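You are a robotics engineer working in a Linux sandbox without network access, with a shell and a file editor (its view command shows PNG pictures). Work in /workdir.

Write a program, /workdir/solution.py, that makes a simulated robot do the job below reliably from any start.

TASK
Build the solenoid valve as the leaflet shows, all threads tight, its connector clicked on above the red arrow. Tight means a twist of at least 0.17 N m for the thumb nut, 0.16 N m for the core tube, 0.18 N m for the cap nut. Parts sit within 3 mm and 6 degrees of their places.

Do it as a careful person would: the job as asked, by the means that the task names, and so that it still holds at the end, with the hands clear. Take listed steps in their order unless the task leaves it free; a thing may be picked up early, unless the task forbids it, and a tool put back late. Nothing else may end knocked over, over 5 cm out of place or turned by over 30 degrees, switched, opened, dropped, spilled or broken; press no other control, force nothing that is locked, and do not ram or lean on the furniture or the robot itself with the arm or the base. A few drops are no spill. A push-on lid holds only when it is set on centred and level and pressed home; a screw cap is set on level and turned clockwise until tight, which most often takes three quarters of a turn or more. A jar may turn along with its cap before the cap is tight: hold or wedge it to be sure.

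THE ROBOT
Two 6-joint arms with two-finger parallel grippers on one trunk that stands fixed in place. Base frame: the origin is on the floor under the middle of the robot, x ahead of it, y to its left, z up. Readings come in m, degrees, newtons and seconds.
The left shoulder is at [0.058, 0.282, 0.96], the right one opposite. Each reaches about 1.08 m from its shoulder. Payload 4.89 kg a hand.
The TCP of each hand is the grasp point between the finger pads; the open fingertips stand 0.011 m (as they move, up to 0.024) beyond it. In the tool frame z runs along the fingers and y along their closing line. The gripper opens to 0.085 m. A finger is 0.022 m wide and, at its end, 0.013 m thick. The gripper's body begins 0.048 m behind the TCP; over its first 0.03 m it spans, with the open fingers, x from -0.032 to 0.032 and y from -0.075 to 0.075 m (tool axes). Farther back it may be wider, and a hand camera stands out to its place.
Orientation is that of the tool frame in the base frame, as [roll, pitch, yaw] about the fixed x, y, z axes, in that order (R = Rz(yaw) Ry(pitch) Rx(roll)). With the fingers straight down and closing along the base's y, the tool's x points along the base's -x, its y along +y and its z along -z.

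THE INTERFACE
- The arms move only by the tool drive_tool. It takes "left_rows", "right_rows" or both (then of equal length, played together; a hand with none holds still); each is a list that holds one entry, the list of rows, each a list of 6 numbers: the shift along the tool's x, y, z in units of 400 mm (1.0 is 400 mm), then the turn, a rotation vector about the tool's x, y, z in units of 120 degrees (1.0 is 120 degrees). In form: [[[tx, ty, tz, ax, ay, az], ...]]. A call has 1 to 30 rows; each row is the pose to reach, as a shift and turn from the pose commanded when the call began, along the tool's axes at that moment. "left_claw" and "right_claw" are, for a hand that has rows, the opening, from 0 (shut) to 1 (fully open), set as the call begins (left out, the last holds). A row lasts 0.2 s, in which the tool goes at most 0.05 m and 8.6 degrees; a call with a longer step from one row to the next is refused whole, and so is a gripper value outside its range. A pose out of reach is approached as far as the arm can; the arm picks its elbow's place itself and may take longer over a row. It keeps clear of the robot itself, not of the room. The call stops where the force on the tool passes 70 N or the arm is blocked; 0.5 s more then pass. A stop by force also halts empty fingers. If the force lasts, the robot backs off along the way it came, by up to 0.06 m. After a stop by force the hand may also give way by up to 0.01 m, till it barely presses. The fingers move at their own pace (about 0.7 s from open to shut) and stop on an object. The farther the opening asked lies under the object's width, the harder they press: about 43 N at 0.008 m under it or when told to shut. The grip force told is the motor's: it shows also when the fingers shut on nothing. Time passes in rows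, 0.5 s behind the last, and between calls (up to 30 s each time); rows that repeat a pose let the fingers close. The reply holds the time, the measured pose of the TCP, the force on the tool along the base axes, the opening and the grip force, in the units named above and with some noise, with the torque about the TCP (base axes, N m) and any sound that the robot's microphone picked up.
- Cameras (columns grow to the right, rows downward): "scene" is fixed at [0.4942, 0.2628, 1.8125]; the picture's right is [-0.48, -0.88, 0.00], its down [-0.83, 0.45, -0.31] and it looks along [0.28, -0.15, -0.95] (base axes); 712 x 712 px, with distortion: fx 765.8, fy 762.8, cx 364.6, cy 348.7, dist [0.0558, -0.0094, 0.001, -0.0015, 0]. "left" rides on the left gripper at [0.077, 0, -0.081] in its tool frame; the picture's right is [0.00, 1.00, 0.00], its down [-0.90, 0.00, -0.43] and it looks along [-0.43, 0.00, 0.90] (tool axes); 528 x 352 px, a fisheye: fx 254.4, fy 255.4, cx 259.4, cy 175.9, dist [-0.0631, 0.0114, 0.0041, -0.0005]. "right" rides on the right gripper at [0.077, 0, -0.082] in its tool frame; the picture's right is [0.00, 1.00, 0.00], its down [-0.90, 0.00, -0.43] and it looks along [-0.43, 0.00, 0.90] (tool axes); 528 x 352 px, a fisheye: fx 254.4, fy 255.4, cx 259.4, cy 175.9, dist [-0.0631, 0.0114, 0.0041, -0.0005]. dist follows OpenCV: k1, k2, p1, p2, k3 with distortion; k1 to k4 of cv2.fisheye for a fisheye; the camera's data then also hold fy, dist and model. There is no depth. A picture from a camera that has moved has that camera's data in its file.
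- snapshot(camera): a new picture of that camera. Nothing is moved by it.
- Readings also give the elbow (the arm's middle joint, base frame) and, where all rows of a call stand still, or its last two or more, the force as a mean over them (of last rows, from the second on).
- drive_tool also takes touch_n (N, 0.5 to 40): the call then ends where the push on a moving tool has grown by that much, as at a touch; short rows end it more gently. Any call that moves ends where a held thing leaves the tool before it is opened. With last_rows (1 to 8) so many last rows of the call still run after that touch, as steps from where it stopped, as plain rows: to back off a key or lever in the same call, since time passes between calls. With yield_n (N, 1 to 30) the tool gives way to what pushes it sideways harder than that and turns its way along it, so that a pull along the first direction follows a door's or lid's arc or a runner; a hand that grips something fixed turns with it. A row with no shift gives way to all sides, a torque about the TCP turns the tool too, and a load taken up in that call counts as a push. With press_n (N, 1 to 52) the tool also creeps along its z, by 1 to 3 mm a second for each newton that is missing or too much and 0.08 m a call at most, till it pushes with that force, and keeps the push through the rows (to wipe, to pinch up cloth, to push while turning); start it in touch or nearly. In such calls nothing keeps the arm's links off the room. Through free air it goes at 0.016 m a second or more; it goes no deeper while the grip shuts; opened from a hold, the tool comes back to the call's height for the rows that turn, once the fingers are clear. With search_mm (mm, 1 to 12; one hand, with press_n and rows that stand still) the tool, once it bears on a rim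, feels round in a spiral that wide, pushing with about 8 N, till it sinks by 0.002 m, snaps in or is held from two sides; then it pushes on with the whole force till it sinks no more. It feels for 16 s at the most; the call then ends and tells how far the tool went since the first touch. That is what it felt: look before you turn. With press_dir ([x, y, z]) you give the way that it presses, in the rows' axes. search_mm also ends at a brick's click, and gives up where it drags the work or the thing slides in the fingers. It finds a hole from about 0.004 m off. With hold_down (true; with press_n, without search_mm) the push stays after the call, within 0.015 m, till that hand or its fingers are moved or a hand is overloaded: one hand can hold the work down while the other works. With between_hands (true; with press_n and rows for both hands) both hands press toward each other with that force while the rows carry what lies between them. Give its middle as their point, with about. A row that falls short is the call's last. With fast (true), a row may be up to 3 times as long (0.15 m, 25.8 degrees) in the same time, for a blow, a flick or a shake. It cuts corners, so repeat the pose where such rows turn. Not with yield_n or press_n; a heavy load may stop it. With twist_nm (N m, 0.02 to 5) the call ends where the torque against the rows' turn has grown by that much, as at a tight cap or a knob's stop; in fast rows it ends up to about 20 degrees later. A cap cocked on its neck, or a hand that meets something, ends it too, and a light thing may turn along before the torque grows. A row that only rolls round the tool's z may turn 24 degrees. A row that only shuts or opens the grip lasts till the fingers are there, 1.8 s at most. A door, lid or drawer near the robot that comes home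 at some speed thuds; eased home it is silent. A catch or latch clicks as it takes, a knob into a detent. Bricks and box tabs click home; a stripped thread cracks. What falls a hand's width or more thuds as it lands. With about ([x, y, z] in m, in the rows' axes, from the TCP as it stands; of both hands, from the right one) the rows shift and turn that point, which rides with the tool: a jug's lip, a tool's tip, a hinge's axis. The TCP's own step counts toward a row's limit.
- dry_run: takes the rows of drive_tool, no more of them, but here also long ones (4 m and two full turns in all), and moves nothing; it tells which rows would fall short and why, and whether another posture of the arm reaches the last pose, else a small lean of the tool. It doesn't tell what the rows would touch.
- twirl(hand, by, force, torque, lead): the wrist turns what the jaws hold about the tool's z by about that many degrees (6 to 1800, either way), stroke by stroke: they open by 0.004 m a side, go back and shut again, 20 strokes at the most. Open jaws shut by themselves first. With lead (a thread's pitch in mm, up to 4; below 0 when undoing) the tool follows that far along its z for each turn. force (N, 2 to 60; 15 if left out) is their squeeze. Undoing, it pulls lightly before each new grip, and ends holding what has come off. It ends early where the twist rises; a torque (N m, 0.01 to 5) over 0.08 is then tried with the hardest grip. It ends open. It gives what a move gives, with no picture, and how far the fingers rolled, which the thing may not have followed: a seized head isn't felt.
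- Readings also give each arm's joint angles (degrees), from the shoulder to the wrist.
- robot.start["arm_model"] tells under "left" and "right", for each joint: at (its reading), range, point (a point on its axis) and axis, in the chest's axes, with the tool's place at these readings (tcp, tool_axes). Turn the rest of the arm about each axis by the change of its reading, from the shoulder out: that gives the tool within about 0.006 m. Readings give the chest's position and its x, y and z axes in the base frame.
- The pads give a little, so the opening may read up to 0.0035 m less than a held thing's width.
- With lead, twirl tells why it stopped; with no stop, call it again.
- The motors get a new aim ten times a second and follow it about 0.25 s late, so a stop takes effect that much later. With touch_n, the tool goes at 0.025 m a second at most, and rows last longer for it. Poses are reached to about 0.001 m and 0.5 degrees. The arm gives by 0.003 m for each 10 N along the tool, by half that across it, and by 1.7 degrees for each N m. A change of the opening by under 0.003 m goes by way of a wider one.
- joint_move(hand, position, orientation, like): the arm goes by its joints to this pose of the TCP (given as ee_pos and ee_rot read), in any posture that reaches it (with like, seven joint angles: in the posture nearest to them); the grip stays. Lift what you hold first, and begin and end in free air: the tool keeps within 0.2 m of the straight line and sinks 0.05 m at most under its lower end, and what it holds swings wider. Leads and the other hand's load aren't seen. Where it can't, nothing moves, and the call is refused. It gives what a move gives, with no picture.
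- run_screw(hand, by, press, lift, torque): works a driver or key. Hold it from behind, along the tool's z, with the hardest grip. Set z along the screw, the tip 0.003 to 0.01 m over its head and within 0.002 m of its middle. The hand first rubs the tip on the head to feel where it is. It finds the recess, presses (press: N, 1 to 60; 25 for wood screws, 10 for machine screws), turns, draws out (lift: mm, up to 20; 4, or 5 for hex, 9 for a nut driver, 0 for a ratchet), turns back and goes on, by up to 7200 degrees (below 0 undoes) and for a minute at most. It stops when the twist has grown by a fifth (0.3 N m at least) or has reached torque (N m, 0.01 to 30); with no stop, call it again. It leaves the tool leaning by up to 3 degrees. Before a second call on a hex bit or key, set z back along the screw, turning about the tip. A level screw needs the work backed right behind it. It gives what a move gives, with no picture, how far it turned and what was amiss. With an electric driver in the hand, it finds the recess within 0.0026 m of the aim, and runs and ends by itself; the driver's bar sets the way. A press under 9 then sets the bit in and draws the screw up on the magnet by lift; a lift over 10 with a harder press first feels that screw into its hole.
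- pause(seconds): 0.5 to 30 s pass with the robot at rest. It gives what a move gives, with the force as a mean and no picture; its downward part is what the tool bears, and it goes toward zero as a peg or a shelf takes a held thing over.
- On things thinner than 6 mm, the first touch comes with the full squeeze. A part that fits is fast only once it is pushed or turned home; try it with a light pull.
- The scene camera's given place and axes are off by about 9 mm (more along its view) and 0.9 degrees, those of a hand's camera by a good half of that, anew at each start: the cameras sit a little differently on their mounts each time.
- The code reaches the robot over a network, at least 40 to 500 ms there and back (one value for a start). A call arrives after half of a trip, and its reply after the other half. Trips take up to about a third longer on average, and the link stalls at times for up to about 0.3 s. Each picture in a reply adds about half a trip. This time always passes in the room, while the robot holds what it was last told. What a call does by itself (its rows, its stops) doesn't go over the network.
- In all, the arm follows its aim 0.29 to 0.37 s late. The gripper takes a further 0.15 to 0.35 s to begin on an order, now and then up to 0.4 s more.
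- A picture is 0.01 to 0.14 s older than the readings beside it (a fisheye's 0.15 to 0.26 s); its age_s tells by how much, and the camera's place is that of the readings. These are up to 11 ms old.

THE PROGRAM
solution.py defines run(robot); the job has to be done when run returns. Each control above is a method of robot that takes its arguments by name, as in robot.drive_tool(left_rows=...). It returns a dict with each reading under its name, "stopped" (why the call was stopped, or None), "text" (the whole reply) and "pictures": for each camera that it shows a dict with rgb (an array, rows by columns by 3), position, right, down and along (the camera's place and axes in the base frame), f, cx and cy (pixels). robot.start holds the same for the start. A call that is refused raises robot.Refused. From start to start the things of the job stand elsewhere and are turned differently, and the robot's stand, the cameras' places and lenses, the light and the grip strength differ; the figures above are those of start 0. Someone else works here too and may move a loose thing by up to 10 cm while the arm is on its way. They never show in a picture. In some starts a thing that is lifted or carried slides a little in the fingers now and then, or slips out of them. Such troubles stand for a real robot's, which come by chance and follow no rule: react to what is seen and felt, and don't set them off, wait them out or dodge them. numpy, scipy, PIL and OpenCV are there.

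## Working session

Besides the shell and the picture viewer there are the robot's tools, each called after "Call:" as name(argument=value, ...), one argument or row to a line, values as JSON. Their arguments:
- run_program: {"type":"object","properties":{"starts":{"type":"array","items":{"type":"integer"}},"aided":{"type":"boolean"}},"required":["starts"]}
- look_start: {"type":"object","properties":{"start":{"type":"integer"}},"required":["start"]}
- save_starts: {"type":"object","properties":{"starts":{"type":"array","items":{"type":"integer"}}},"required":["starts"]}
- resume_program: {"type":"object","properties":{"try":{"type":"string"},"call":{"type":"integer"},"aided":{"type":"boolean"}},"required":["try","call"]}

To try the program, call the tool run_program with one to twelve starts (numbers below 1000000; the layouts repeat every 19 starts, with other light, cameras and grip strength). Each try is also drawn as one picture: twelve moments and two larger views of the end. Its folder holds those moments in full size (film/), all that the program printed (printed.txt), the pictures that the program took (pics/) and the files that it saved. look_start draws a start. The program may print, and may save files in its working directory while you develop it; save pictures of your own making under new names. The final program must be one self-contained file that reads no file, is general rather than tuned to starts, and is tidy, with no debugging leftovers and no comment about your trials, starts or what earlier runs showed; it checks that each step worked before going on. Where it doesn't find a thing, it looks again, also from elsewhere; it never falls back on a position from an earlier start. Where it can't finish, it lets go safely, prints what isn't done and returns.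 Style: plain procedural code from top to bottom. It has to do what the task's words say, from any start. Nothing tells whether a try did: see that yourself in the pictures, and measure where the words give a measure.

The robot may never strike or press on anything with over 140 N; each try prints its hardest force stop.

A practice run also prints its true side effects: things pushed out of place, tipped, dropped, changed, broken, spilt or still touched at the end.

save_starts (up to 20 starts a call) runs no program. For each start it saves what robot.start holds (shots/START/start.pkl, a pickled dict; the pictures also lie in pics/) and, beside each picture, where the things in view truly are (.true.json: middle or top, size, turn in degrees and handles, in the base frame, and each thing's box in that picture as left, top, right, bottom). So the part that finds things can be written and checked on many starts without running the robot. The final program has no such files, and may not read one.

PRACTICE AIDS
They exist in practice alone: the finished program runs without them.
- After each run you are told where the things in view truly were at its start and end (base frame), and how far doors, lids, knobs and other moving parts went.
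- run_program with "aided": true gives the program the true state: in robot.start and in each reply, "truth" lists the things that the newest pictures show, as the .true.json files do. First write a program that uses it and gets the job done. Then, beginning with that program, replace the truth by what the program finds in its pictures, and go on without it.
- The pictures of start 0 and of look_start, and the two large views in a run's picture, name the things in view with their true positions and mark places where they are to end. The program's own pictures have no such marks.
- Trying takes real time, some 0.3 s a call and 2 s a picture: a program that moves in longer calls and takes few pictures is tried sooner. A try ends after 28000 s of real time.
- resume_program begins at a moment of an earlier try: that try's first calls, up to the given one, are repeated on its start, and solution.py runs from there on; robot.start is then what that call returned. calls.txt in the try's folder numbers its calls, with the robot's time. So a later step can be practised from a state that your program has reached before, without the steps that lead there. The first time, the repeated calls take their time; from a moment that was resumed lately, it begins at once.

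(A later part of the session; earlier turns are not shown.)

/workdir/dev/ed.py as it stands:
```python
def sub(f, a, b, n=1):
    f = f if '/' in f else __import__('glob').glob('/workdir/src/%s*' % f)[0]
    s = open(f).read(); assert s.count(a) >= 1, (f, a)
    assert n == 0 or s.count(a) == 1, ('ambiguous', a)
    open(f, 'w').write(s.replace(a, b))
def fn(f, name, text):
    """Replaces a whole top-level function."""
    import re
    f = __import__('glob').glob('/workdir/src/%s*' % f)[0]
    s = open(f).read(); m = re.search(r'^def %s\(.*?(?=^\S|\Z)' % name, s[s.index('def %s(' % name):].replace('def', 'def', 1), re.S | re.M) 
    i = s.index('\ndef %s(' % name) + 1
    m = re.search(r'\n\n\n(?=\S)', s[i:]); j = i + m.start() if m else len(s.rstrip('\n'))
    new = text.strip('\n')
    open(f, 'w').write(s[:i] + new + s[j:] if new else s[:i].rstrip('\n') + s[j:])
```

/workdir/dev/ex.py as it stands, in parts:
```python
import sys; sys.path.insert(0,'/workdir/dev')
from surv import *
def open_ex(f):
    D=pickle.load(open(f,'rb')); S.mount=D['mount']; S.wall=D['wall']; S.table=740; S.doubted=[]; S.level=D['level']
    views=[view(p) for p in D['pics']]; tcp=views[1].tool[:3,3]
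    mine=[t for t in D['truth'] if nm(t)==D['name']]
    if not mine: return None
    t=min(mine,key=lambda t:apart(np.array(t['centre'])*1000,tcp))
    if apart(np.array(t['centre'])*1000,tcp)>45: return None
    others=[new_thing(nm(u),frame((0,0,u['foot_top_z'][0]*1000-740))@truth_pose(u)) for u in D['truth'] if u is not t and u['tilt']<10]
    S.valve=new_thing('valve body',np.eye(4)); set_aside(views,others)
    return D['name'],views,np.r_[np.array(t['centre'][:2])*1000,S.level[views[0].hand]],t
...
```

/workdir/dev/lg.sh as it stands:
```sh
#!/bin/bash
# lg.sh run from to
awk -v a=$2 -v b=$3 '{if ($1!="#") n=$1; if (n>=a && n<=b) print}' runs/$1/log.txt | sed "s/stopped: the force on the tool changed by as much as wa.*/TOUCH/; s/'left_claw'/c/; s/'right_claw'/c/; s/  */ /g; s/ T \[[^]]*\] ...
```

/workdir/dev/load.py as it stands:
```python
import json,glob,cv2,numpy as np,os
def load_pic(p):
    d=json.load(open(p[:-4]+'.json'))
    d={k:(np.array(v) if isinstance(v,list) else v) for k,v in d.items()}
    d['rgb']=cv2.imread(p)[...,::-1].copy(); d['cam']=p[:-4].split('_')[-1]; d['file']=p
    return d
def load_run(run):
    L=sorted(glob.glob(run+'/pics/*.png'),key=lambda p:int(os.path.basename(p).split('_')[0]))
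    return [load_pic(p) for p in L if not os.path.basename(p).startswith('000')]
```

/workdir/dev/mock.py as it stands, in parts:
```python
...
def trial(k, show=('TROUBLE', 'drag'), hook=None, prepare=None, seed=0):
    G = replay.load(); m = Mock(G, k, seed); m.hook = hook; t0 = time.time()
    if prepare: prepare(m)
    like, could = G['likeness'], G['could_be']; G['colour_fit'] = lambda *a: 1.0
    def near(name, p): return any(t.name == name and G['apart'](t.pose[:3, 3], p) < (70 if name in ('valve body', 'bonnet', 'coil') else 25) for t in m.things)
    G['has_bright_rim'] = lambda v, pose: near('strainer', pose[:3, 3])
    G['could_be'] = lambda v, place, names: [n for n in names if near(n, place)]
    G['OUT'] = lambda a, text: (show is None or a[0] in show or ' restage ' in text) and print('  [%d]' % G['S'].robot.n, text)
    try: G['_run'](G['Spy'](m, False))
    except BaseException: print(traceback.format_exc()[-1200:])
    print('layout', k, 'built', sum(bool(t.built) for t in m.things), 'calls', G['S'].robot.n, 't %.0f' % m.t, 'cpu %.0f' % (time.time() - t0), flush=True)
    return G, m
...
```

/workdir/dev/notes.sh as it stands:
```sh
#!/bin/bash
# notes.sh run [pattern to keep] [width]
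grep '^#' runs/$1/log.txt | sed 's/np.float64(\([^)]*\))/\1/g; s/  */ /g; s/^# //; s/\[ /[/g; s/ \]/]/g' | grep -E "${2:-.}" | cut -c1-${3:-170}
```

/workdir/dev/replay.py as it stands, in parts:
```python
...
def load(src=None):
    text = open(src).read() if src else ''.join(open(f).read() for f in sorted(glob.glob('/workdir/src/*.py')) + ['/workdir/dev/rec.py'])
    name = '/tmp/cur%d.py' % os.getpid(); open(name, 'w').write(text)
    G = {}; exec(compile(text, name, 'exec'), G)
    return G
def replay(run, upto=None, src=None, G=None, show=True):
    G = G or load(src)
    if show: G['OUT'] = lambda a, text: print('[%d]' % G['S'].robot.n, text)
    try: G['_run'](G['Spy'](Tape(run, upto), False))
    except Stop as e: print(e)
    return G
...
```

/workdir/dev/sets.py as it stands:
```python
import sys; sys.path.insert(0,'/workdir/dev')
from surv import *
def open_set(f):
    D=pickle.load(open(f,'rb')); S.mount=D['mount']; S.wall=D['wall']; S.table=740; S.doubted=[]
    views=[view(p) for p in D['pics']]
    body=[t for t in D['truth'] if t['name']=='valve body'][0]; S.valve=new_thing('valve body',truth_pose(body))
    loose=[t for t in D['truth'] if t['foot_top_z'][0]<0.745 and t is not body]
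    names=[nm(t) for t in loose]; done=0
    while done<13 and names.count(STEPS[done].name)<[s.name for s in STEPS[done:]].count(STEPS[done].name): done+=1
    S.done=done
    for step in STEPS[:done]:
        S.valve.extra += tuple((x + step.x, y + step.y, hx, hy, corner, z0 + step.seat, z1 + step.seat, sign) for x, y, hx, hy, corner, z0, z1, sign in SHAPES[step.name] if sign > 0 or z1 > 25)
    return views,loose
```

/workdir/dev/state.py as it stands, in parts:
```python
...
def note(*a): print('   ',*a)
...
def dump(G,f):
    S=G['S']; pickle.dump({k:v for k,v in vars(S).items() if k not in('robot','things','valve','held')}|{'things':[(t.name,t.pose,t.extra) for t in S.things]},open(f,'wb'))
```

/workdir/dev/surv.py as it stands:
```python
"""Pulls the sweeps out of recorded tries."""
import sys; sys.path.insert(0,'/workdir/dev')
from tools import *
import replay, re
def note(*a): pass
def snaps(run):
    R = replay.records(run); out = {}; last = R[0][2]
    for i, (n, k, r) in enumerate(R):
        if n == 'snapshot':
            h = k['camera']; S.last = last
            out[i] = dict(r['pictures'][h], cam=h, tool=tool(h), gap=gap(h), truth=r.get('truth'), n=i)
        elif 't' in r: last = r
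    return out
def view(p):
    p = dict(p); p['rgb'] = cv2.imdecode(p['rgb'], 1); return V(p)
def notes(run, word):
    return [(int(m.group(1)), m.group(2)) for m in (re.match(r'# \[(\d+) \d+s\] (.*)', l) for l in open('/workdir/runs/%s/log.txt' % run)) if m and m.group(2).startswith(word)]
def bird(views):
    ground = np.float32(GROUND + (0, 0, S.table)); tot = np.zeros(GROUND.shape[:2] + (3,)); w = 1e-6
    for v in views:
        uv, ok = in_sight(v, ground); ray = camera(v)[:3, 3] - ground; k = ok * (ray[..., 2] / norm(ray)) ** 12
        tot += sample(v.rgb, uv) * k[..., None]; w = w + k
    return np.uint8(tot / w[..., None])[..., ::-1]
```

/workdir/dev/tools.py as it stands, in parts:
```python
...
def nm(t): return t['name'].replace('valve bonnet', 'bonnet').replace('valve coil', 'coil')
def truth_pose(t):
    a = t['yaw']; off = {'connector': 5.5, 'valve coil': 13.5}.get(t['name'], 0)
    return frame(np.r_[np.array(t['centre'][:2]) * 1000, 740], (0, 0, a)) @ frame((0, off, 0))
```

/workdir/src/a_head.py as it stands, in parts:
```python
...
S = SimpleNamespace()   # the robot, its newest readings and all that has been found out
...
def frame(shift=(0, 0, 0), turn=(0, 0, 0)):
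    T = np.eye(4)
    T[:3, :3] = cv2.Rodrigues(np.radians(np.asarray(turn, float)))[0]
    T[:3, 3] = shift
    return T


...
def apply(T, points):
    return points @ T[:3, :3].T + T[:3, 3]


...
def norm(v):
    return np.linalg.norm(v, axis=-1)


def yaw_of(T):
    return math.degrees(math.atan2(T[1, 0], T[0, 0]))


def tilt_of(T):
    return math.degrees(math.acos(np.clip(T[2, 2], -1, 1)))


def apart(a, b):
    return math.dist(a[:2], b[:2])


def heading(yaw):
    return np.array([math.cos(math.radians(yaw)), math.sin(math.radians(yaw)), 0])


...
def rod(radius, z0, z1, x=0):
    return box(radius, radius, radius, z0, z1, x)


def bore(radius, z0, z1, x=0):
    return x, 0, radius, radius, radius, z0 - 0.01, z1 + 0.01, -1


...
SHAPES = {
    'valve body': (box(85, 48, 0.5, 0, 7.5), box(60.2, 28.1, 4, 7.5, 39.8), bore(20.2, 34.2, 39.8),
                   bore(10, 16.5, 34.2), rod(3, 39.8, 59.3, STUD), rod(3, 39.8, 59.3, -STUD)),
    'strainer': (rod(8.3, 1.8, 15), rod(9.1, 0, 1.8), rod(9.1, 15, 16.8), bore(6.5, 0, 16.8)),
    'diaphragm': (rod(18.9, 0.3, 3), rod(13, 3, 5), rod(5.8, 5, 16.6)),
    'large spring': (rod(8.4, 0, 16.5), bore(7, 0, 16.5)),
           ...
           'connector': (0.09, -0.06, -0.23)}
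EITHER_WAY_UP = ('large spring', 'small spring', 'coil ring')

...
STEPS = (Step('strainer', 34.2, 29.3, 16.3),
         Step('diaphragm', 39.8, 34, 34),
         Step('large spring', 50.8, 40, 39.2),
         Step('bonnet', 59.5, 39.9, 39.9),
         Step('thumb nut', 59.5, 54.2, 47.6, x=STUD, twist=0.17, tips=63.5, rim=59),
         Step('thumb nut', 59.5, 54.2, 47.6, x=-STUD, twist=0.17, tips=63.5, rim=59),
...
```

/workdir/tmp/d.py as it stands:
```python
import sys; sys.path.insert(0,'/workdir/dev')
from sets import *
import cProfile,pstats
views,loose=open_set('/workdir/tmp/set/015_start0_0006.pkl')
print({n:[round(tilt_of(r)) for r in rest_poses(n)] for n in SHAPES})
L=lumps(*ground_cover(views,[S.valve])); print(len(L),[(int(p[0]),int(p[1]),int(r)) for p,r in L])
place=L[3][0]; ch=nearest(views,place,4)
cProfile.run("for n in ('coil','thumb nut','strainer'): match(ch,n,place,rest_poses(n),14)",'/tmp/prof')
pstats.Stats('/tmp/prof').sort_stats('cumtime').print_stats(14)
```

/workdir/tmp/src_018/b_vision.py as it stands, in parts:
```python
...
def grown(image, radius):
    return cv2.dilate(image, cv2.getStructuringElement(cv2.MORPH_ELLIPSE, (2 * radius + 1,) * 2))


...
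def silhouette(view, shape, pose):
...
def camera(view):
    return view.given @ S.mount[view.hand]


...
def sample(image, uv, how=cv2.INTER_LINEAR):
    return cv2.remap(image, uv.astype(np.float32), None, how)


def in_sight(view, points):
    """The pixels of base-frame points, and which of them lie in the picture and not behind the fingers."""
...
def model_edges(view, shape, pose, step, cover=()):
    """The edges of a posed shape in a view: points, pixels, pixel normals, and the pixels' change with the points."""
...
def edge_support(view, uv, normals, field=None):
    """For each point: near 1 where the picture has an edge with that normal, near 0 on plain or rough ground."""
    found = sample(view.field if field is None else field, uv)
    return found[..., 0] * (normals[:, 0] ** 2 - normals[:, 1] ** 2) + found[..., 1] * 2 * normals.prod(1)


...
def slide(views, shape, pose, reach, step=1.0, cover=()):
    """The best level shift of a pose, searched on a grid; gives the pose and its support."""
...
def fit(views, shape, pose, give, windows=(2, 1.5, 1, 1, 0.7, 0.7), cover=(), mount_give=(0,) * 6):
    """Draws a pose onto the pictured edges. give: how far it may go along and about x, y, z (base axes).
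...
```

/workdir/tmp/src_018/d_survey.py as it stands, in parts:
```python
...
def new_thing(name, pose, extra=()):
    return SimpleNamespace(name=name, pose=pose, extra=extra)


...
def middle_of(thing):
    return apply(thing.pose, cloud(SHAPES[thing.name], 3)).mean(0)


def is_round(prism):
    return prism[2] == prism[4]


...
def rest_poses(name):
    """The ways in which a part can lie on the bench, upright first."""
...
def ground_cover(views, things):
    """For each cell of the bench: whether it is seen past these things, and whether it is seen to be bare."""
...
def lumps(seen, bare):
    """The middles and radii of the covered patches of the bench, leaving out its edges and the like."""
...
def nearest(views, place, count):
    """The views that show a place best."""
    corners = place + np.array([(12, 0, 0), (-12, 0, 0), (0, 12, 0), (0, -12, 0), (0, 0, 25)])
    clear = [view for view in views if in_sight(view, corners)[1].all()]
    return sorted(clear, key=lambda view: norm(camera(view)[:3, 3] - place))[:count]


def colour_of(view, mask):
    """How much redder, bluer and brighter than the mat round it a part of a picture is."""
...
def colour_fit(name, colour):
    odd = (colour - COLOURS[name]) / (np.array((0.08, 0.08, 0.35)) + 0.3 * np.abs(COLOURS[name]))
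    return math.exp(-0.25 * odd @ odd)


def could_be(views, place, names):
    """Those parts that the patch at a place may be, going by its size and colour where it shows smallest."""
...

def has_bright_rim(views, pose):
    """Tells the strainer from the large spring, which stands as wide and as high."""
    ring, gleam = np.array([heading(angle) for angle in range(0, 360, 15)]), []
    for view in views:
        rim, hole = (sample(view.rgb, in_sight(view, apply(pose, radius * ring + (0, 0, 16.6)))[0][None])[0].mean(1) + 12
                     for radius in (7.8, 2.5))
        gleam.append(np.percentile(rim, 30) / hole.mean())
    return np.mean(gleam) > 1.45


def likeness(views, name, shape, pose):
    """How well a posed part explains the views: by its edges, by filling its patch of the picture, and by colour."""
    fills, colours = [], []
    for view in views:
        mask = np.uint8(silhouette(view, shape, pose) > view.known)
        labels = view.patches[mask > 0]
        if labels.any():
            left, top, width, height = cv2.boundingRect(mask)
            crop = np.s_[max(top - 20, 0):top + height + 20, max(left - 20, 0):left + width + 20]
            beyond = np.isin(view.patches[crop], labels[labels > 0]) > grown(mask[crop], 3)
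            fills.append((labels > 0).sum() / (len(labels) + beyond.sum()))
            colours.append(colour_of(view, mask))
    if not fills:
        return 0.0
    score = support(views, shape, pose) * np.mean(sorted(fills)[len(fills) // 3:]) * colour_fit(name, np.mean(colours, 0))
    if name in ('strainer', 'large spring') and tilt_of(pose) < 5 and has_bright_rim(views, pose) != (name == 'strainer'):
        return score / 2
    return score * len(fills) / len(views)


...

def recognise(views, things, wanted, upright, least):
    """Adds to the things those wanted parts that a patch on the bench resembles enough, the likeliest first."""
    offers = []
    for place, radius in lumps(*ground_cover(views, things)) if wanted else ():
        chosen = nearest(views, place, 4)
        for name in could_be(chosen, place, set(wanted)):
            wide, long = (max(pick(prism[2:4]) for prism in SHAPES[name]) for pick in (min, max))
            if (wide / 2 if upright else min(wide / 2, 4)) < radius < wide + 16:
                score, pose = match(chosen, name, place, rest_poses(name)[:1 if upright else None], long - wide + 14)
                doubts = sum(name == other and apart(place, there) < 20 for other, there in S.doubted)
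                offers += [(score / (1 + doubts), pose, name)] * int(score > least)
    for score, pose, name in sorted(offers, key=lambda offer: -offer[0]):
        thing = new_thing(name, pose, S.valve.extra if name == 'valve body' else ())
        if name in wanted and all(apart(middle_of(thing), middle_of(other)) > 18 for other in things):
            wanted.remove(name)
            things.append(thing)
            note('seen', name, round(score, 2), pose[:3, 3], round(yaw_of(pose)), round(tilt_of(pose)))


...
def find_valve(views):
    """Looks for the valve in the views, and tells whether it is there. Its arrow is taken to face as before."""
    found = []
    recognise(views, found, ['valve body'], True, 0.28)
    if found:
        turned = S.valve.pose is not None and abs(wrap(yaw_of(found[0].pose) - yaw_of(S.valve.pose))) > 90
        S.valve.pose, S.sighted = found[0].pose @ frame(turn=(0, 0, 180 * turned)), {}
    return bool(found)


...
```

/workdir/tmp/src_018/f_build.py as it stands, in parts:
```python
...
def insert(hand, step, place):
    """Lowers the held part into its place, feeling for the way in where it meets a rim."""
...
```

View /workdir/tmp/a.png

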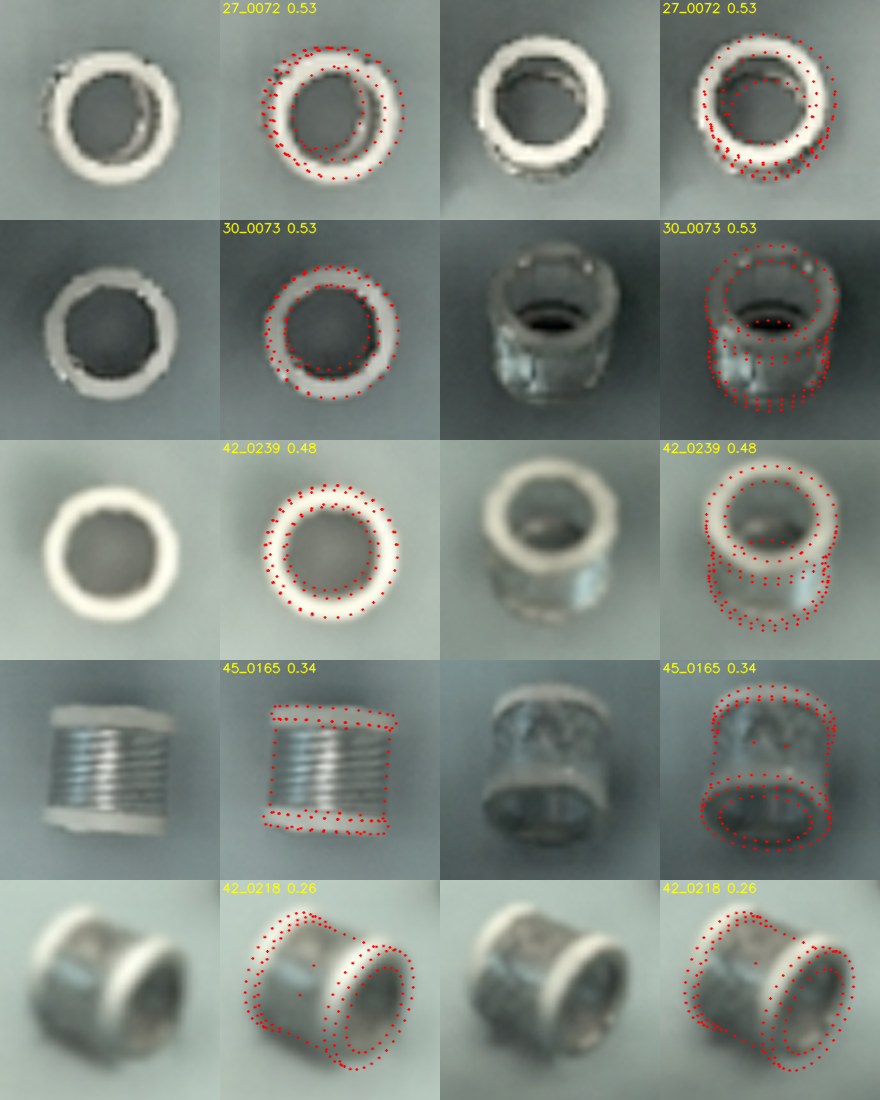

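```bash
cd /workdir; export OMP_NUM_THREADS=1; python3 - <<'E'
import sys; sys.path.insert(0,'dev')
from ed import *
sub('a',"(rod(8.3, 1.8, 15), rod(9.1, 0, 1.8), rod(9.1, 15, 16.8), bore(6.5, 0, 16.8)),","(rod(9, 0, 16.8), bore(6.5, 0, 16.8)),")
sub('a',"EITHER_WAY_UP = ('large","EITHER_WAY_UP = ('strainer', 'large")
E
cat > dev/exall.py <<'E'
"""All hypotheses for each close look -> tmp/hyp/"""
import sys; sys.path.insert(0,'/workdir/dev')
from ex import *
os.makedirs('/workdir/tmp/hyp',exist_ok=True)
def per_point(views,shape,pose):
    return [edge_support(v,uv[None],n)[0] if len(uv) else np.zeros(0) for v in views for _,uv,n,_ in [model_edges(v,shape,pose,1.5)]]
def hyps(views,name,place,rests):
    shape=SHAPES[name]; out=[]
    for rest in rests:
        turns = not is_round(shape[0]) or 5 < tilt_of(rest) < 175
        step = 6 if shape[0][2] > 50 else 15
        found=[slide(views,shape,frame(place,(0,0,yaw))@rest,12,1.5) for yaw in range(0,360 if turns else 1,step)]
        sc=np.array([f[1] for f in found]); peaks=[i for i in np.argsort(-sc) if sc[i]>=max(sc[i-1],sc[(i+1)%len(sc)])][:4]
        for i in peaks:
            pose=fit(views, shape, slide(views, shape, found[i][0], 4)[0], (3, 3, 0, 0, 0, 8 * turns), (3, 2, 1.5, 1))
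            cols=[colour_of(v,np.uint8(silhouette(v,shape,pose)>v.known)) for v in views]
            out.append(dict(name=name,pose=pose,pts=per_point(views,shape,pose),like=likeness(views,name,shape,pose),cols=cols))
    return out
for f in sys.argv[1:]:
    r=open_ex(f)
    if not r: continue
    name,views,place,t=r
    H=hyps(views,name,place,rest_poses(name))
    for other in SHAPES:
        if other not in (name,'valve body') and (max(SHAPES[name][0][2:4])<20)==(max(SHAPES[other][0][2:4])<20): H+=hyps(views,other,place,[np.eye(4)])
    pickle.dump((name,t,place,H),open(f.replace('/ex/','/hyp/'),'wb'))
E
time (ls tmp/ex/*.pkl | xargs -P2 -n 40 python3 dev/exall.py)
cat > tmp/t.py <<'E'
import sys; sys.path.insert(0,'/workdir/dev')
from tools import *
s0=float(sys.argv[1])
for f in sorted(glob.glob('/workdir/tmp/hyp/*.pkl')):
    name,t,place,H=pickle.load(open(f,'rb'))
    tt=0 if name in EITHER_WAY_UP and t['tilt']>170 else t['tilt']
    for h in H: h['ev']=sum((p-s0).sum() for p in h['pts']); h['sup']=np.concatenate(h['pts']).mean(); h['col']=colour_fit(h['name'],np.mean(h['cols'],0))
    right=max([h for h in H if h['name']==name and abs(tilt_of(h['pose'])-tt)<20],key=lambda h:h['ev'])
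    wrong=max([h for h in H if h['name']==name and (abs(tilt_of(h['pose'])-tt)>=20 or norm(h['pose'][:3,2]-right['pose'][:3,2])>1 and name not in EITHER_WAY_UP)],key=lambda h:h['ev'])
    riv=max([h for h in H if h['name']!=name],key=lambda h:h['ev']*h['col'])
    if wrong['ev']>.75*right['ev'] or riv['ev']*riv['col']>.75*right['ev']*right['col'] or right['sup']<.3 or tt>5: print(name,f[-11:-4],tt,'right %.0f sup %.2f col %.2f | wrong t%.0f %.0f | %s %.0f col %.2f'%(right['ev'],right['sup'],right['col'],tilt_of(wrong['pose']),wrong['ev'],riv['name'],riv['ev'],riv['col']))
E
python3 tmp/t.py 0.2 | sort
```

```text
cap nut 20_0400 0 right 115 sup 0.56 col 0.78 | wrong t180 101 | diaphragm 55 col 0.93
cap nut 20_0412 0 right 97 sup 0.50 col 0.91 | wrong t180 85 | diaphragm 56 col 0.81
cap nut 36_0807 0 right 105 sup 0.53 col 0.93 | wrong t180 95 | diaphragm 70 col 0.84
cap nut 36_0821 0 right 102 sup 0.52 col 0.87 | wrong t180 92 | diaphragm 65 col 0.88
cap nut 42_0369 90 right 70 sup 0.43 col 0.94 | wrong t90 63 | connector 1 col 0.27
cap nut 42_0390 180 right 102 sup 0.69 col 0.75 | wrong t0 35 | diaphragm 31 col 0.61
cap nut 42_0402 90 right 123 sup 0.59 col 0.66 | wrong t90 97 | diaphragm 38 col 0.66
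cap nut 42_0414 180 right 111 sup 0.74 col 0.81 | wrong t0 46 | diaphragm 29 col 0.70
cap nut 42_0427 90 right 94 sup 0.51 col 0.92 | wrong t90 77 | diaphragm 5 col 0.85
cap nut 42_0479 180 right 110 sup 0.74 col 0.60 | wrong t0 40 | diaphragm 25 col 0.52
cap nut 42_0490 90 right 77 sup 0.45 col 0.90 | wrong t90 63 | coil ring 10 col 0.00
coil 27_0326 0 right 346 sup 0.87 col 0.83 | wrong t180 343 | bonnet -38 col 0.13
coil 29_0430 0 right 317 sup 0.77 col 1.00 | wrong t180 256 | bonnet -7 col 0.19
coil 35_0303 0 right 304 sup 0.74 col 1.00 | wrong t180 235 | bonnet -72 col 0.19
coil 36_0732 0 right 318 sup 0.76 col 0.99 | wrong t180 248 | bonnet -8 col 0.20
coil 36_0745 0 right 297 sup 0.75 col 0.94 | wrong t180 291 | bonnet -64 col 0.13
core tube 38_0299 99 right 216 sup 0.62 col 0.95 | wrong t98 9 | plunger 7 col 0.39
large spring 29_0138 0 right 27 sup 0.33 col 0.97 | wrong t90 9 | strainer 34 col 0.92
large spring 29_0138 0 right 37 sup 0.38 col 0.98 | wrong t90 9 | strainer 41 col 0.93
large spring 30_0236 90 right 45 sup 0.44 col 0.98 | wrong t0 17 | strainer 11 col 0.94
large spring 30_0250 0 right 35 sup 0.37 col 1.00 | wrong t90 15 | strainer 35 col 0.95
large spring 36_0135 0 right 13 sup 0.26 col 0.98 | wrong t90 8 | strainer 5 col 0.99
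large spring 38_0321 90 right 79 sup 0.55 col 0.99 | wrong t0 27 | strainer 13 col 0.92
large spring 44_0200 90 right 48 sup 0.46 col 0.98 | wrong t0 -6 | plunger 1 col 0.84
plunger 38_0142 90 right 135 sup 0.79 col 0.99 | wrong t90 102 | small spring 9 col 0.80
plunger 38_0197 90 right 126 sup 0.76 col 0.91 | wrong t90 113 | small spring 29 col 0.83
plunger 38_0232 90 right 126 sup 0.76 col 0.92 | wrong t90 114 | small spring 31 col 0.83
plunger 45_0211 90 right 143 sup 0.83 col 0.96 | wrong t90 114 | small spring 24 col 0.73
small spring 36_0559 0 right 1 sup 0.20 col 0.97 | wrong t90 -10 | coil ring -52 col 0.20
strainer 20_0072 0 right 123 sup 0.80 col 0.97 | wrong t90 45 | large spring 98 col 0.93
strainer 27_0072 0 right 114 sup 0.80 col 0.95 | wrong t90 46 | large spring 99 col 0.90
strainer 27_0082 0 right 113 sup 0.74 col 0.99 | wrong t90 36 | large spring 103 col 0.98
strainer 30_0073 0 right 94 sup 0.66 col 0.96 | wrong t90 23 | large spring 83 col 0.95
strainer 35_0071 0 right 107 sup 0.71 col 0.98 | wrong t90 39 | large spring 82 col 0.96
strainer 35_0082 0 right 88 sup 0.60 col 0.96 | wrong t90 42 | large spring 76 col 0.97
strainer 42_0218 90 right 53 sup 0.45 col 0.87 | wrong t0 13 | large spring 13 col 0.95
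strainer 42_0239 0 right 112 sup 0.75 col 0.99 | wrong t90 53 | large spring 97 col 0.97
strainer 45_0165 90 right 45 sup 0.47 col 0.97 | wrong t0 16 | large spring 16 col 0.97
strainer 45_0187 0 right 114 sup 0.75 col 0.99 | wrong t90 27 | large spring 88 col 0.98
thumb nut 36_0373 180 right 94 sup 0.54 col 0.98 | wrong t0 70 | strainer 33 col 0.88
thumb nut 36_0471 180 right 106 sup 0.53 col 0.63 | wrong t90 49 | small spring 24 col 0.89
thumb nut 36_0483 180 right 2 sup 0.21 col 0.47 | wrong t90 32 | large spring 10 col 0.74
thumb nut 38_0268 61 right 50 sup 0.41 col 0.84 | wrong t0 14 | coil ring 6 col 0.22
thumb nut 44_0223 61 right 34 sup 0.34 col 0.79 | wrong t0 16 | diaphragm 10 col 0.24
real	2m9.760s
user	3m53.072s
sys	0m1.256s
```

```bash
cd /workdir; export OMP_NUM_THREADS=1; cat tmp/src_018/*.py dev/rec.py > tmp/sol018.py; cat tmp/src_018/*.py dev/rec.py tmp/scr.py > tmp/sol018s.py; cat > tmp/d1.py <<'E'
import sys; sys.path.insert(0,'/workdir/dev')
import replay, pickle
run,n=sys.argv[1],int(sys.argv[2])
G=replay.replay(run,n,src='/workdir/tmp/sol018s.py',show=False); S=G['S']
pickle.dump({k:v for k,v in vars(S).items() if k not in('robot','things','valve','held')}|{'things':[(t.name,t.pose,t.extra) for t in S.things]},open('/workdir/tmp/s%s_%d.pkl'%(run[-2:],n),'wb'))
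E
(python3 tmp/d1.py 018_start36 584 > tmp/d1.log 2>&1; python3 tmp/d1.py 018_start38 162 >> tmp/d1.log 2>&1) &
dev/lg.sh 018_start36 579 586 230; dev/lg.sh 018_start36 615 621 230; dev/lg.sh 018_start29 311 327 230; dev/notes.sh 018_start38 'plunger' 170
```

```text
579 1671.5 snap l 
# [579 1672s] inspected small spring [0.24 0.51 0.42] tilt 0.2 yaw 0.0 [0.51 0.51 0.26 0.03 0.08] <true [832. 53. 834.] yaw -119 tilt 0>
# [579 1672s] plan core tube restage right [ 709.48 -397.62 791.21 -100. 15. ] None [ 660.35 -218.03 791.21 -100. 15. ] 
580 1679.4 l {c: 1.0} 20 [ 506. -196.8 -102.9 0. 0.1 -61.1] -> [428.6 381.3 980.8] [-179.9, -0.1, 179.8] F [-1.03, 0.65, 0.03] g 85.4 0.0 cpu 3.0
581 1684.0 r {c: 1.0} 18 [-234.4 -19.6 118.9 13.1 -10.8 99.4] -> [ 665.7 -399.5 860.3] [179.8, 15.0, 79.8] F [0.25, -0.07, -0.08] g 85.2 0.0 
582 1684.0 snap r 
583 1686.3 r {c: 0.645} 6 [14.5 42.7 17.2 0.1 0. -0.2] -> [ 710. -398.8 840.2] [-179.9, 15.0, 80.3] F [0.7, 0.14, -0.19] g 55.1 0.0 
584 1686.3 snap r 
# [584 1686s] examined core tube 0.36 [0.22] 
# [584 1686s] found core tube [ 709.62 -399.19 740.04] 0.0 0 <true [ 709. -398. 740.] yaw 163 tilt 0>
# [584 1686s] plan core tube restage right [ 711.59 -398.84 791.26 10. -15. ] None [ 661.97 -219.65 791.21 10. -15. ] 
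# [584 1686s] TROUBLE core tube no free way for the right hand 
585 1691.7 r 6 [-18.1 -0.1 -67.6 0. 0. 0. ] -> [ 709.4 -398.4 909.9] [-179.9, 15.0, 80.3] F [0.1, 0.6, 0.5] g 55.1 0.2 cpu 3.0
586 1696.2 r {c: 1.0} 18 [ -46.1 -278.6 -59.7 -13.1 10.9 -99.1] -> [ 430.3 -378.3 978.9] [179.8, -0.2, 179.8] F [-0.61, 0.29, 0.15] g 85.3 0.0 
615 1751.1 snap r 
# [615 1751s] seen valve body 0.41 [833.42 53.8 740. ] 159 0 <true [833. 53. 740.] yaw 159 tilt 0>
# [615 1751s] seen coil ring 0.68 [ 835.71 -261.2 740. ] 0 0 <true [ 836. -261. 740.] yaw 84 tilt 0>
# [615 1751s] seen coil 0.57 [ 903.8 -180.06 740. ] -9 0 <true [ 904. -180. 740.] yaw -9 tilt 0>
# [615 1751s] seen cap nut 0.53 [ 912.95 -382.68 740. ] 0 0 <true [ 912. -382. 740.] yaw 115 tilt 0>
# [615 1751s] seen core tube 0.49 [ 709.07 -399.44 740. ] 0 0 <true [ 709. -398. 740.] yaw 163 tilt 0>
# [615 1751s] seen connector 0.48 [ 817.21 -172.29 740. ] 6 0 <true [ 817. -173. 740.] yaw 6 tilt 0>
# [615 1751s] plan core tube restage right [ 711.04 -399.09 791.21 10. -15. ] None [781.97 -59.65 791.21 10. -15. ] 
616 1786.0 r {c: 1.0} 20 [-65.6 97.4 56.4 -14.9 9.5 114.3] -> [ 664.9 -401.4 860.2] [-179.9, -15.1, -169.9] F [0.04, 0.2, -0.36] g 85.3 0.1 cpu 34.2
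617 1786.0 snap r 
618 1788.3 r {c: 0.645} 6 [-49.5 -5.8 7.5 -0.1 -0.1 0.1] -> [ 711.7 -400.1 839.2] [179.7, -14.7, -169.8] F [0.54, 0.22, -0.19] g 55.3 0.1 
619 1788.3 snap r 
# [619 1788s] examined core tube 0.46 [0.12 0.05 0.04] 
# [619 1788s] found core tube [ 709.6 -398.67 740.04] -0.0 0 <true [ 709. -398. 740.] yaw 163 tilt 0>
# [619 1788s] plan core tube restage right [ 710.29 -396.79 791.26 -110. 15. ] None [779.65 -58.03 791.21 -80. 15. ] 
# [619 1788s] TROUBLE core tube no free way for the right hand 
620 1795.0 r 6 [ 17.8 0.4 -67.7 0. 0. 0. ] -> [ 710.8 -398.8 909.5] [179.7, -14.7, -169.9] F [0.1, 0.3, -0.1] g 55.3 0.1 cpu 4.5
621 1798.6 r {c: 1.0} 13 [282.1 67.7 1.5 -1. -14.7 10. ] -> [ 431.2 -377.7 981.3] [-179.7, -0.2, 179.8] F [-1.1, -0.05, -0.06] g 85.3 0.1 
311 1135.9 snap r 
312 1138.5 r {c: 0.562} 6 [-25. 36.4 20.6 0.3 0.2 -0.2] -> [771.4 87.2 785.3] [-179.6, 0.0, 160.3] F [0.31, 0.02, 0.23] g 48.7 0.0 
313 1138.5 snap r 
# [313 1138s] examined small spring 0.17 [0 0 0] 
# [313 1138s] found small spring [773.42 85.48 740.24] -0.0 0 <true [772. 85. 740.] yaw -96 tilt 0>
# [313 1138s] plan small spring build right [773.42 85.48 766.54 -20. 0. ] -10.0 None 
314 1141.4 r {c: 0.268} 5 [-2.5 -0.9 6.1 -0.4 0. 0.3] -> [774.3 84.8 778.9] [179.9, -0.2, 159.8] F [0.17, -0.3, 0.33] g 22.1 0.1 
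315 1142.8 r 3 [0.6 0.2 0. 0. 0. 0. ] -> [774.2 84.7 778.2] [179.9, -0.2, 159.8] F [-0.2, 0.1, -0.2] g 22.1 0.1 
316 1144.3 r 3 [0.6 0.3 0. 0. 0. 0. ] -> [773.5 85.5 778.4] [179.9, -0.2, 159.8] F [0.2, 0.7, -0.7] g 22.1 0.1 
317 1146.0 r {'touch_n': 5} 4 [-0. -0. 11.9 0. 0. 0. ] -> [773.3 85.5 766.2] [179.9, -0.2, 159.8] F [0.1, 0.3, -0.2] g 22.1 0.1 
318 1147.8 r {c: 0.033} 3 [0. 0. 0. 0. 0. 0.] -> [773.3 85.6 766.3] [179.9, -0.2, 159.8] F [0.0, 0.08, 0.14] g 11.6 16.6 
# [318 1148s] held small spring [-0.25 0. 26.06] 11.6 16.6 
319 1147.8 snap r 
320 1153.7 r 21 [-100.2 -109.9 -118.7 0.1 -0.2 -10.2] -> [829.7 -53.1 885.3] [-179.8, 0.0, 169.9] F [-0.7, 0.1, 0.1] g 11.6 16.0 
321 1153.7 snap r 
# [321 1154s] hold small spring slid 9.6 alike 0.06 0.30 fit [ 0.08 -0.36 0.45] yaw -0.0 <true [828. -53. 859.] yaw -86 tilt 0>
# [321 1154s] valve [-0.22 -0.16] yaw -0.34 sup 0.68 
322 1156.0 r 3 [ 0.2 0.7 -0. 0. 0. 0. ] -> [829.3 -51.9 884.3] [-179.8, 0.0, 169.8] F [-0.8, 0.0, 0.1] g 11.6 15.8 
323 1157.8 r {'touch_n': 3} 5 [0. 0. 4.9 0. 0. 0. ] -> [829.4 -51.8 879.5] [-179.8, 0.0, 169.8] F [-0.3, 0.4, -0.1] g 11.6 16.4 
324 1160.9 r {'touch_n': 3} 11 [ 0. 0. 12.6 0. 0. 0. ] -> [829.9 -51.9 866.3] [-179.8, 0.0, 169.8] F [-0.3, -0.6, -0.1] g 11.6 16.5 
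# [324 1161s] down small spring aimed [-0.19 0.15] at [0.31 0.05] over stop -4.6 [-0.3 -0.6 -0.1] False 
# [324 1161s] TROUBLE small spring nothing bears the small spring 
325 1162.6 r 4 [ 0. -0. -12. 0. 0. 0.] -> [829.5 -52. 878.8] [-179.8, 0.0, 169.8] F [-0.1, 1.7, 0.1] g 11.6 16.2 
326 1168.3 r 21 [ 95.5 137.9 84.1 -0.2 -0. 0. ] -> [759. 100.6 794.7] [179.7, 0.2, 169.8] F [-0.2, -0.8, 0.8] g 11.6 16.1 
327 1171.6 r {'touch_n': 4} 12 [ 0.1 -0.1 20. 0. 0. 0. ] -> [759.1 100.4 775.2] [179.7, 0.2, 169.8] F [-0.4, 0.0, 0.0] g 11.6 16.5 
# [327 1172s] set down small spring -0.48 
[67 181s] seen plunger 0.51 [841.62 -123.48 740.] 0 0 <true [841. -124. 740.] yaw -3 tilt 0>
[70 219s] held plunger [-12.76 0. 36.44] 13.9 30.0 
[138 403s] seen plunger 0.39 [822.64 -93.7 746.8] -57 90 <true [835. -109. 737.] yaw 41 tilt 90>
[138 403s] plan plunger restage right [844.76 -119.2 768.3 130.94 18.] None [836.19 -160.3 776.51 100.94 -66.03] 
[142 441s] examined plunger 0.54 [0. 0.11 0. 0.04 0.11 0. 0. 0.03 0.05] 
[142 441s] found plunger [822.76 -93.66 746.63] -41.0 90 <true [835. -109. 737.] yaw 41 tilt 90>
[142 441s] plan plunger restage right [844.84 -119.18 768.13 130.87 18.] None [836.22 -160.3 776.51 100.87 -66.03] 
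[145 452s] held plunger [-25.99 0. 30.48] 13.4 33.9 
[147 460s] set down plunger 0.19 
[148 462s] plan plunger build right [838.87 -179.35 775.29 100. 0.] 90.0 None 
[162 498s] examined plunger 0.1 [] 
[162 498s] TROUBLE plunger the plunger is not where it seemed to be 
[193 574s] seen plunger 0.35 [899.39 -119.83 746.8] 25 90 <true [881. -126. 737.] yaw 108 tilt 90>
[193 574s] plan plunger restage right [868.25 -129.98 768.47 18.05 24.] None [853.28 -99.4 772.75 108.05 -66.] 
[197 612s] examined plunger 0.49 [0. 0.13 0. 0.05 0.18 0. 0.07 0.05] 
[197 612s] found plunger [869.77 -129.47 746.63] 16.0 90 <true [881. -126. 737.] yaw 108 tilt 90>
[197 612s] TROUBLE plunger no way to take hold of the plunger 
[228 688s] seen plunger 0.17 [899.56 -119.48 746.8] 175 90 <true [881. -126. 737.] yaw 108 tilt 90>
[228 688s] plan plunger restage right [868.46 -129.74 768.47 18.25 24.] None [853.21 -99.42 772.75 108.25 -66.] 
[232 726s] examined plunger 0.52 [0. 0.13 0. 0.06 0.16 0. 0.07 0.02] 
[232 726s] found plunger [869.64 -129.82 746.63] 3.9 90 <true [881. -126. 737.] yaw 108 tilt 90>
[232 726s] TROUBLE plunger no way to take hold of the plunger 
[263 802s] seen plunger 0.14 [899.44 -119.02 746.8] 29 90 <true [881. -126. 737.] yaw 108 tilt 90>
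```

```bash
cd /workdir; export OMP_NUM_THREADS=1; python3 - <<'E'
import sys; sys.path.insert(0,'dev')
from ed import *
fn('b','support','''
def edge_scores(views, shape, pose, cover=()):
    """How well the views bear out each of evenly spaced points on a posed shape's edges."""
    found = [edge_support(view, uv[None], normals)[0] for view in views
             for _, uv, normals, _ in [model_edges(view, shape, pose, 1.5, cover)] if len(uv)]
    return np.concatenate(found) if found else np.zeros(1)


def support(views, shape, pose, cover=()):
    return float(edge_scores(views, shape, pose, cover).mean())
''')
fn('d','has_bright_rim','''
def has_bright_rim(views, pose):
    """Tells the strainer from the large spring, which stands as wide and as high."""
    ring, gleam = np.array([heading(angle) for angle in range(0, 360, 15)]), []
    for view in views:
        rim, hole = (sample(view.rgb, in_sight(view, apply(pose, radius * ring + (0, 0, 16.6)))[0][None])[0].mean(1) + 12
                     for radius in (7.8, 2.5))
        gleam.append(np.percentile(rim, 30) / hole.mean())
    return np.mean(gleam) > 1.45


def looks_fit(views, name, shape, pose):
    """How well the colour within a posed part's outline suits that part, from 0 to 1."""
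    colour = np.mean([colour_of(view, np.uint8(silhouette(view, shape, pose) > view.known)) for view in views], 0)
    twin = name in ('strainer', 'large spring') and tilt_of(pose) < 5 and has_bright_rim(views, pose) != (name == 'strainer')
    return colour_fit(name, colour) / (1 + twin)
''')
fn('d','likeness','''
def likeness(views, name, shape, pose):
    """How well a posed part explains far views: by its edges, by filling its patch of the picture, and by colour."""
    fills, showing = [], []
    for view in views:
        mask = np.uint8(silhouette(view, shape, pose) > view.known)
        labels = view.patches[mask > 0]
        if labels.any():
            left, top, width, height = cv2.boundingRect(mask)
            crop = np.s_[max(top - 20, 0):top + height + 20, max(left - 20, 0):left + width + 20]
            beyond = np.isin(view.patches[crop], labels[labels > 0]) > grown(mask[crop], 3)
            fills.append((labels > 0).sum() / (len(labels) + beyond.sum()))
            showing.append(view)
    if not fills:
        return 0.0
    fill = np.mean(sorted(fills)[len(fills) // 3:]) * len(fills) / len(views)
    return support(views, shape, pose) * fill * looks_fit(showing, name, shape, pose)
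''')
fn('d','match','''
def placings(views, shape, place, rest, reach):
    """The poses near a place in which a shape that rests this way fits the views' edges best."""
    turns = not is_round(shape[0]) or 5 < tilt_of(rest) < 175
    starts = [frame(place, (0, 0, yaw)) @ rest for yaw in range(0, 360 if turns else 1, 6 if shape[0][2] > 50 else 15)]
    poses, scores = zip(*(slide(views[:2 if turns else None], shape, start, reach, max(1.5, reach / 12)) for start in starts))
    peaks = [i for i in np.argsort(scores)[::-1] if scores[i] >= max(scores[i - 1], scores[(i + 1) % len(scores)])]
    return [fit(views, shape, slide(views, shape, poses[i], 4)[0], (3, 3, 0, 0, 0, 8 * turns), (3, 2, 1.5, 1))
            for i in peaks[:3]]


def weigh(views, name, place, rests, reach):
    """A part's best pose near a place in close views, and the weight of all the edges that speak for it."""
    shape = SHAPES[name]
    poses = [pose for rest in rests for pose in placings(views, shape, place, rest, reach)]
    weights = [(edge_scores(views, shape, pose) - 0.2).sum() * (1 if tilt_of(pose) < 5 else 0.9) for pose in poses]
    pose = poses[np.argmax(weights)]
    return pose, max(weights) * looks_fit(views, name, shape, pose)


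def identify(views, name, place, reach):
    """The pose in which close views show a part near a place; None if they show nothing there, or another part.
    Only after a mishap may it lie otherwise than upright."""
    shape = SHAPES[name]
    pose, weight = weigh(views, name, place, rest_poses(name)[:None if S.sweeps > 1 else 1], reach)
    rivals = [weigh(views, other, place, [np.eye(4)], reach)[1]
              for other in could_be(views, place, {step.name for step in STEPS[S.done:]} - {name})]
    note('examined', name, weight, support(views, shape, pose), looks_fit(views, name, shape, pose), np.array(rivals))
    if support(views, shape, pose) < (0.15 if 'spring' in name else 0.27) or looks_fit(views, name, shape, pose) < 0.25 or \\
            max(rivals, default=0) > 1.25 * weight + 15:
        return None
    return fit(views, shape, pose, (2, 2, 0, 0, 0, 0 if is_round(shape[0]) and tilt_of(pose) < 5 else 3), (1, 0.7, 0.7))
''')
fn('d','recognise','''
def recognise(views, things, wanted, least):
    """Adds to the things those wanted parts that seem to stand on the bench, the likeliest first."""
    offers = []
    for place, radius in lumps(*ground_cover(views, things)) if wanted else ():
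        chosen = nearest(views, place, 4)
        for name in could_be(chosen, place, set(wanted)):
            shape = SHAPES[name] + (S.valve.extra if name == 'valve body' else ())
            wide, long = (max(pick(prism[2:4]) for prism in SHAPES[name]) for pick in (min, max))
            doubts = sum(name == other and apart(place, there) < 20 for other, there in S.doubted)
            for pose in placings(chosen, shape, place, np.eye(4), long - wide + 14) if wide / 2 < radius < wide + 16 else ():
                score = likeness(chosen, name, shape, pose)
                offers += [(score / (1 + doubts), pose, name)] * int(score > least * (1 + doubts))
    for score, pose, name in sorted(offers, key=lambda offer: -offer[0]):
        thing = new_thing(name, pose, S.valve.extra if name == 'valve body' else ())
        if name in wanted and all(apart(middle_of(thing), middle_of(other)) > 18 for other in things):
            wanted.remove(name)
            things.append(thing)
            note('seen', name, round(score, 2), pose[:3, 3], round(yaw_of(pose)), round(tilt_of(pose)))
''')
sub('d',"recognise(views, found, ['valve body'], True, 0.28)","recognise(views, found, ['valve body'], 0.28)")
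sub('d','''    return sorted(clear, key=lambda view: norm(camera(view)[:3, 3] - place))[:count]
''','''    far = [norm(camera(view)[:3, 3] - place) for view in clear]
    return [clear[i] for i in np.argsort(far)[:count] if far[i] < min(far) + 170]
''')
E
cat tmp/d1.log; ls tmp/*.pkl; ls tmp/set | head -50
```

```text
tmp/s30.pkl
015_start0_0006.pkl
015_start0_0247.pkl
015_start0_0305.pkl
015_start0_0398.pkl
015_start0_0480.pkl
015_start0_0525.pkl
015_start0_0570.pkl
015_start0_0616.pkl
015_start13_0006.pkl
015_start13_0036.pkl
015_start13_0101.pkl
015_start13_0203.pkl
015_start13_0234.pkl
015_start16_0006.pkl
015_start16_0070.pkl
015_start16_0105.pkl
015_start16_0154.pkl
015_start16_0184.pkl
015_start16_0215.pkl
015_start16_0245.pkl
015_start16_0275.pkl
015_start16_0306.pkl
015_start16_0336.pkl
015_start2_0006.pkl
015_start2_0124.pkl
015_start2_0155.pkl
015_start2_0185.pkl
015_start2_0216.pkl
```

```bash
cd /workdir; export OMP_NUM_THREADS=1; python3 dev/mkset.py 018_start38 018_start42 018_start44 018_start45 018_start30 018_start36; ls tmp/set | grep 018 | tr '\n' ' '; cat > dev/rec_test.py <<'E'
"""Recognition on cached sweeps."""
import sys; sys.path.insert(0,'/workdir/dev')
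from sets import *
import tools
seen=[]
def note(*a): seen.append(a)
tools.note=note
def patch_at(views,place):
    found = []
    for view in views:
        uv, sighted = in_sight(view, place + (0, 0, 4))
        column, row = np.int32(uv + 0.5)
        if sighted and view.patches[row, column]:
            mask = np.uint8(view.patches == view.patches[row, column])
            found.append((math.sqrt(mask.sum()) * norm(camera(view)[:3, 3] - place) / view.focal[0], colour_of(view, mask)))
    return min(found, key=lambda f: f[0], default=(0, np.zeros(3)))
for f in sys.argv[1:]:
    views,loose=open_set(f); t0=time.process_time(); seen.clear(); true_valve=S.valve.pose
    things=[]; wanted=[s.name for s in STEPS[S.done:]]
    recognise(views,things,['valve body'],0.25); t1=time.process_time()
    if not things: print(f[-18:-4],'NO VALVE'); continue
    recognise(views,things,wanted,0.35); t2=time.process_time()
    recognise(views,things,wanted,0.16); t3=time.process_time()
    out=['valve %.2f'%(seen[0][2])]
    for th,a in zip(things[1:],seen[1:]):
        d,tl=min([(apart(th.pose[:3,3],truth_pose(t)[:3,3]),t['tilt']) for t in loose if nm(t)==th.name] or [(999,0)])
        if d>4 or a[2]<0.22 or tl>5: out.append('%s %.2f off %.0f t%d'%(th.name,a[2],d,tl))
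    L=lumps(*ground_cover(views,things))
    for name in wanted:
        ts=[t for t in loose if nm(t)==name and all(apart(th.pose[:3,3],truth_pose(t)[:3,3])>5 or th.name!=name for th in things)]
        if not ts: out.append('MISSING %s (no truth)'%name); continue
        t=ts[0]; p=np.array(t['centre'])*1000
        place,radius=min(L,key=lambda l:apart(l[0],p)); size,col=patch_at(nearest(views,place,4),place)
        out.append('MISSING %s t%d lump off %.0f r %.0f size %.0f col %.2f; lumps %d small %d could %d'%(name,t['tilt'],apart(place,p),radius,size,colour_fit(name,col),len(L),sum(patch_at(nearest(views,q,4),q)[0]<60 for q,r in L),sum(bool(could_be(nearest(views,q,4),q,{name})) for q,r in L)))
    print(f[-16:-4],'done',S.done,'cpu %.0f'%(t3-t0),'; '.join(out),flush=True)
E
time python3 dev/rec_test.py $(ls tmp/set/018*[^6].pkl tmp/set/018*30_0006.pkl | head -24)
```

```text
015_start16_0184.pkl 015_start2_0185.pkl 018_start30_0006.pkl 018_start30_0140.pkl 018_start30_0183.pkl 018_start30_0419.pkl 018_start30_0465.pkl 018_start30_0511.pkl 018_start36_0006.pkl 018_start36_0239.pkl 018_start36_0308.pkl 018_start36_0392.pkl 018_start36_0588.pkl 018_start36_0623.pkl 018_start38_0006.pkl 018_start38_0111.pkl 018_start38_0166.pkl 018_start38_0201.pkl 018_start38_0236.pkl 018_start42_0006.pkl 018_start42_0115.pkl 018_start42_0151.pkl 018_start42_0186.pkl 018_start42_0276.pkl 018_start42_0307.pkl 018_start42_0337.pkl 018_start42_0439.pkl 018_start44_0006.pkl 018_start44_0116.pkl 018_start45_0006.pkl 018_start45_0105.pkl start30_0006 done 0 cpu 60 valve 0.67; MISSING plunger t0 lump off 7 r 11 size 172 col 0.38; lumps 15 small 8 could 2
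start30_0140 done 2 cpu 81 valve 0.68; MISSING plunger t0 lump off 4 r 10 size 167 col 0.39; lumps 35 small 16 could 4
start30_0183 done 2 cpu 93 valve 0.73; MISSING cap nut t0 lump off 1 r 16 size 56 col 0.73; lumps 25 small 7 could 1
start30_0419 done 6 cpu 35 valve 0.60; MISSING plunger t0 lump off 7 r 12 size 173 col 0.37; lumps 14 small 7 could 1
start30_0465 done 6 cpu 55 valve 0.49; MISSING plunger t0 lump off 105 r 7 size 17 col 0.96; lumps 52 small 26 could 3
start30_0511 done 6 cpu 61 valve 0.62; MISSING cap nut t0 lump off 1 r 16 size 57 col 0.68; lumps 23 small 7 could 0
Still running in the background as job /tmp/bash_jobs.1000/655df0a4cc42 (pid 2675).
```

```bash
cd /workdir; kill -- -$(cat /tmp/bash_jobs.1000/655df0a4cc42/pid); cat /tmp/bash_jobs.1000/655df0a4cc42/stdout | tail -n +8; cat tmp/d1.log; ls tmp/*.pkl; ps aux | grep python | head -5 | cut -c1-150
```

```text
end of tape at 585
end of tape at 163
tmp/s30.pkl
tmp/s36_584.pkl
tmp/s38_162.pkl
agent     2686 93.3  0.0      0     0 ?        Z    17:58   8:51 [python3.13] <defunct>
agent     2822  0.0  0.0   4320  2604 ?        S    18:08   0:00 grep python
```

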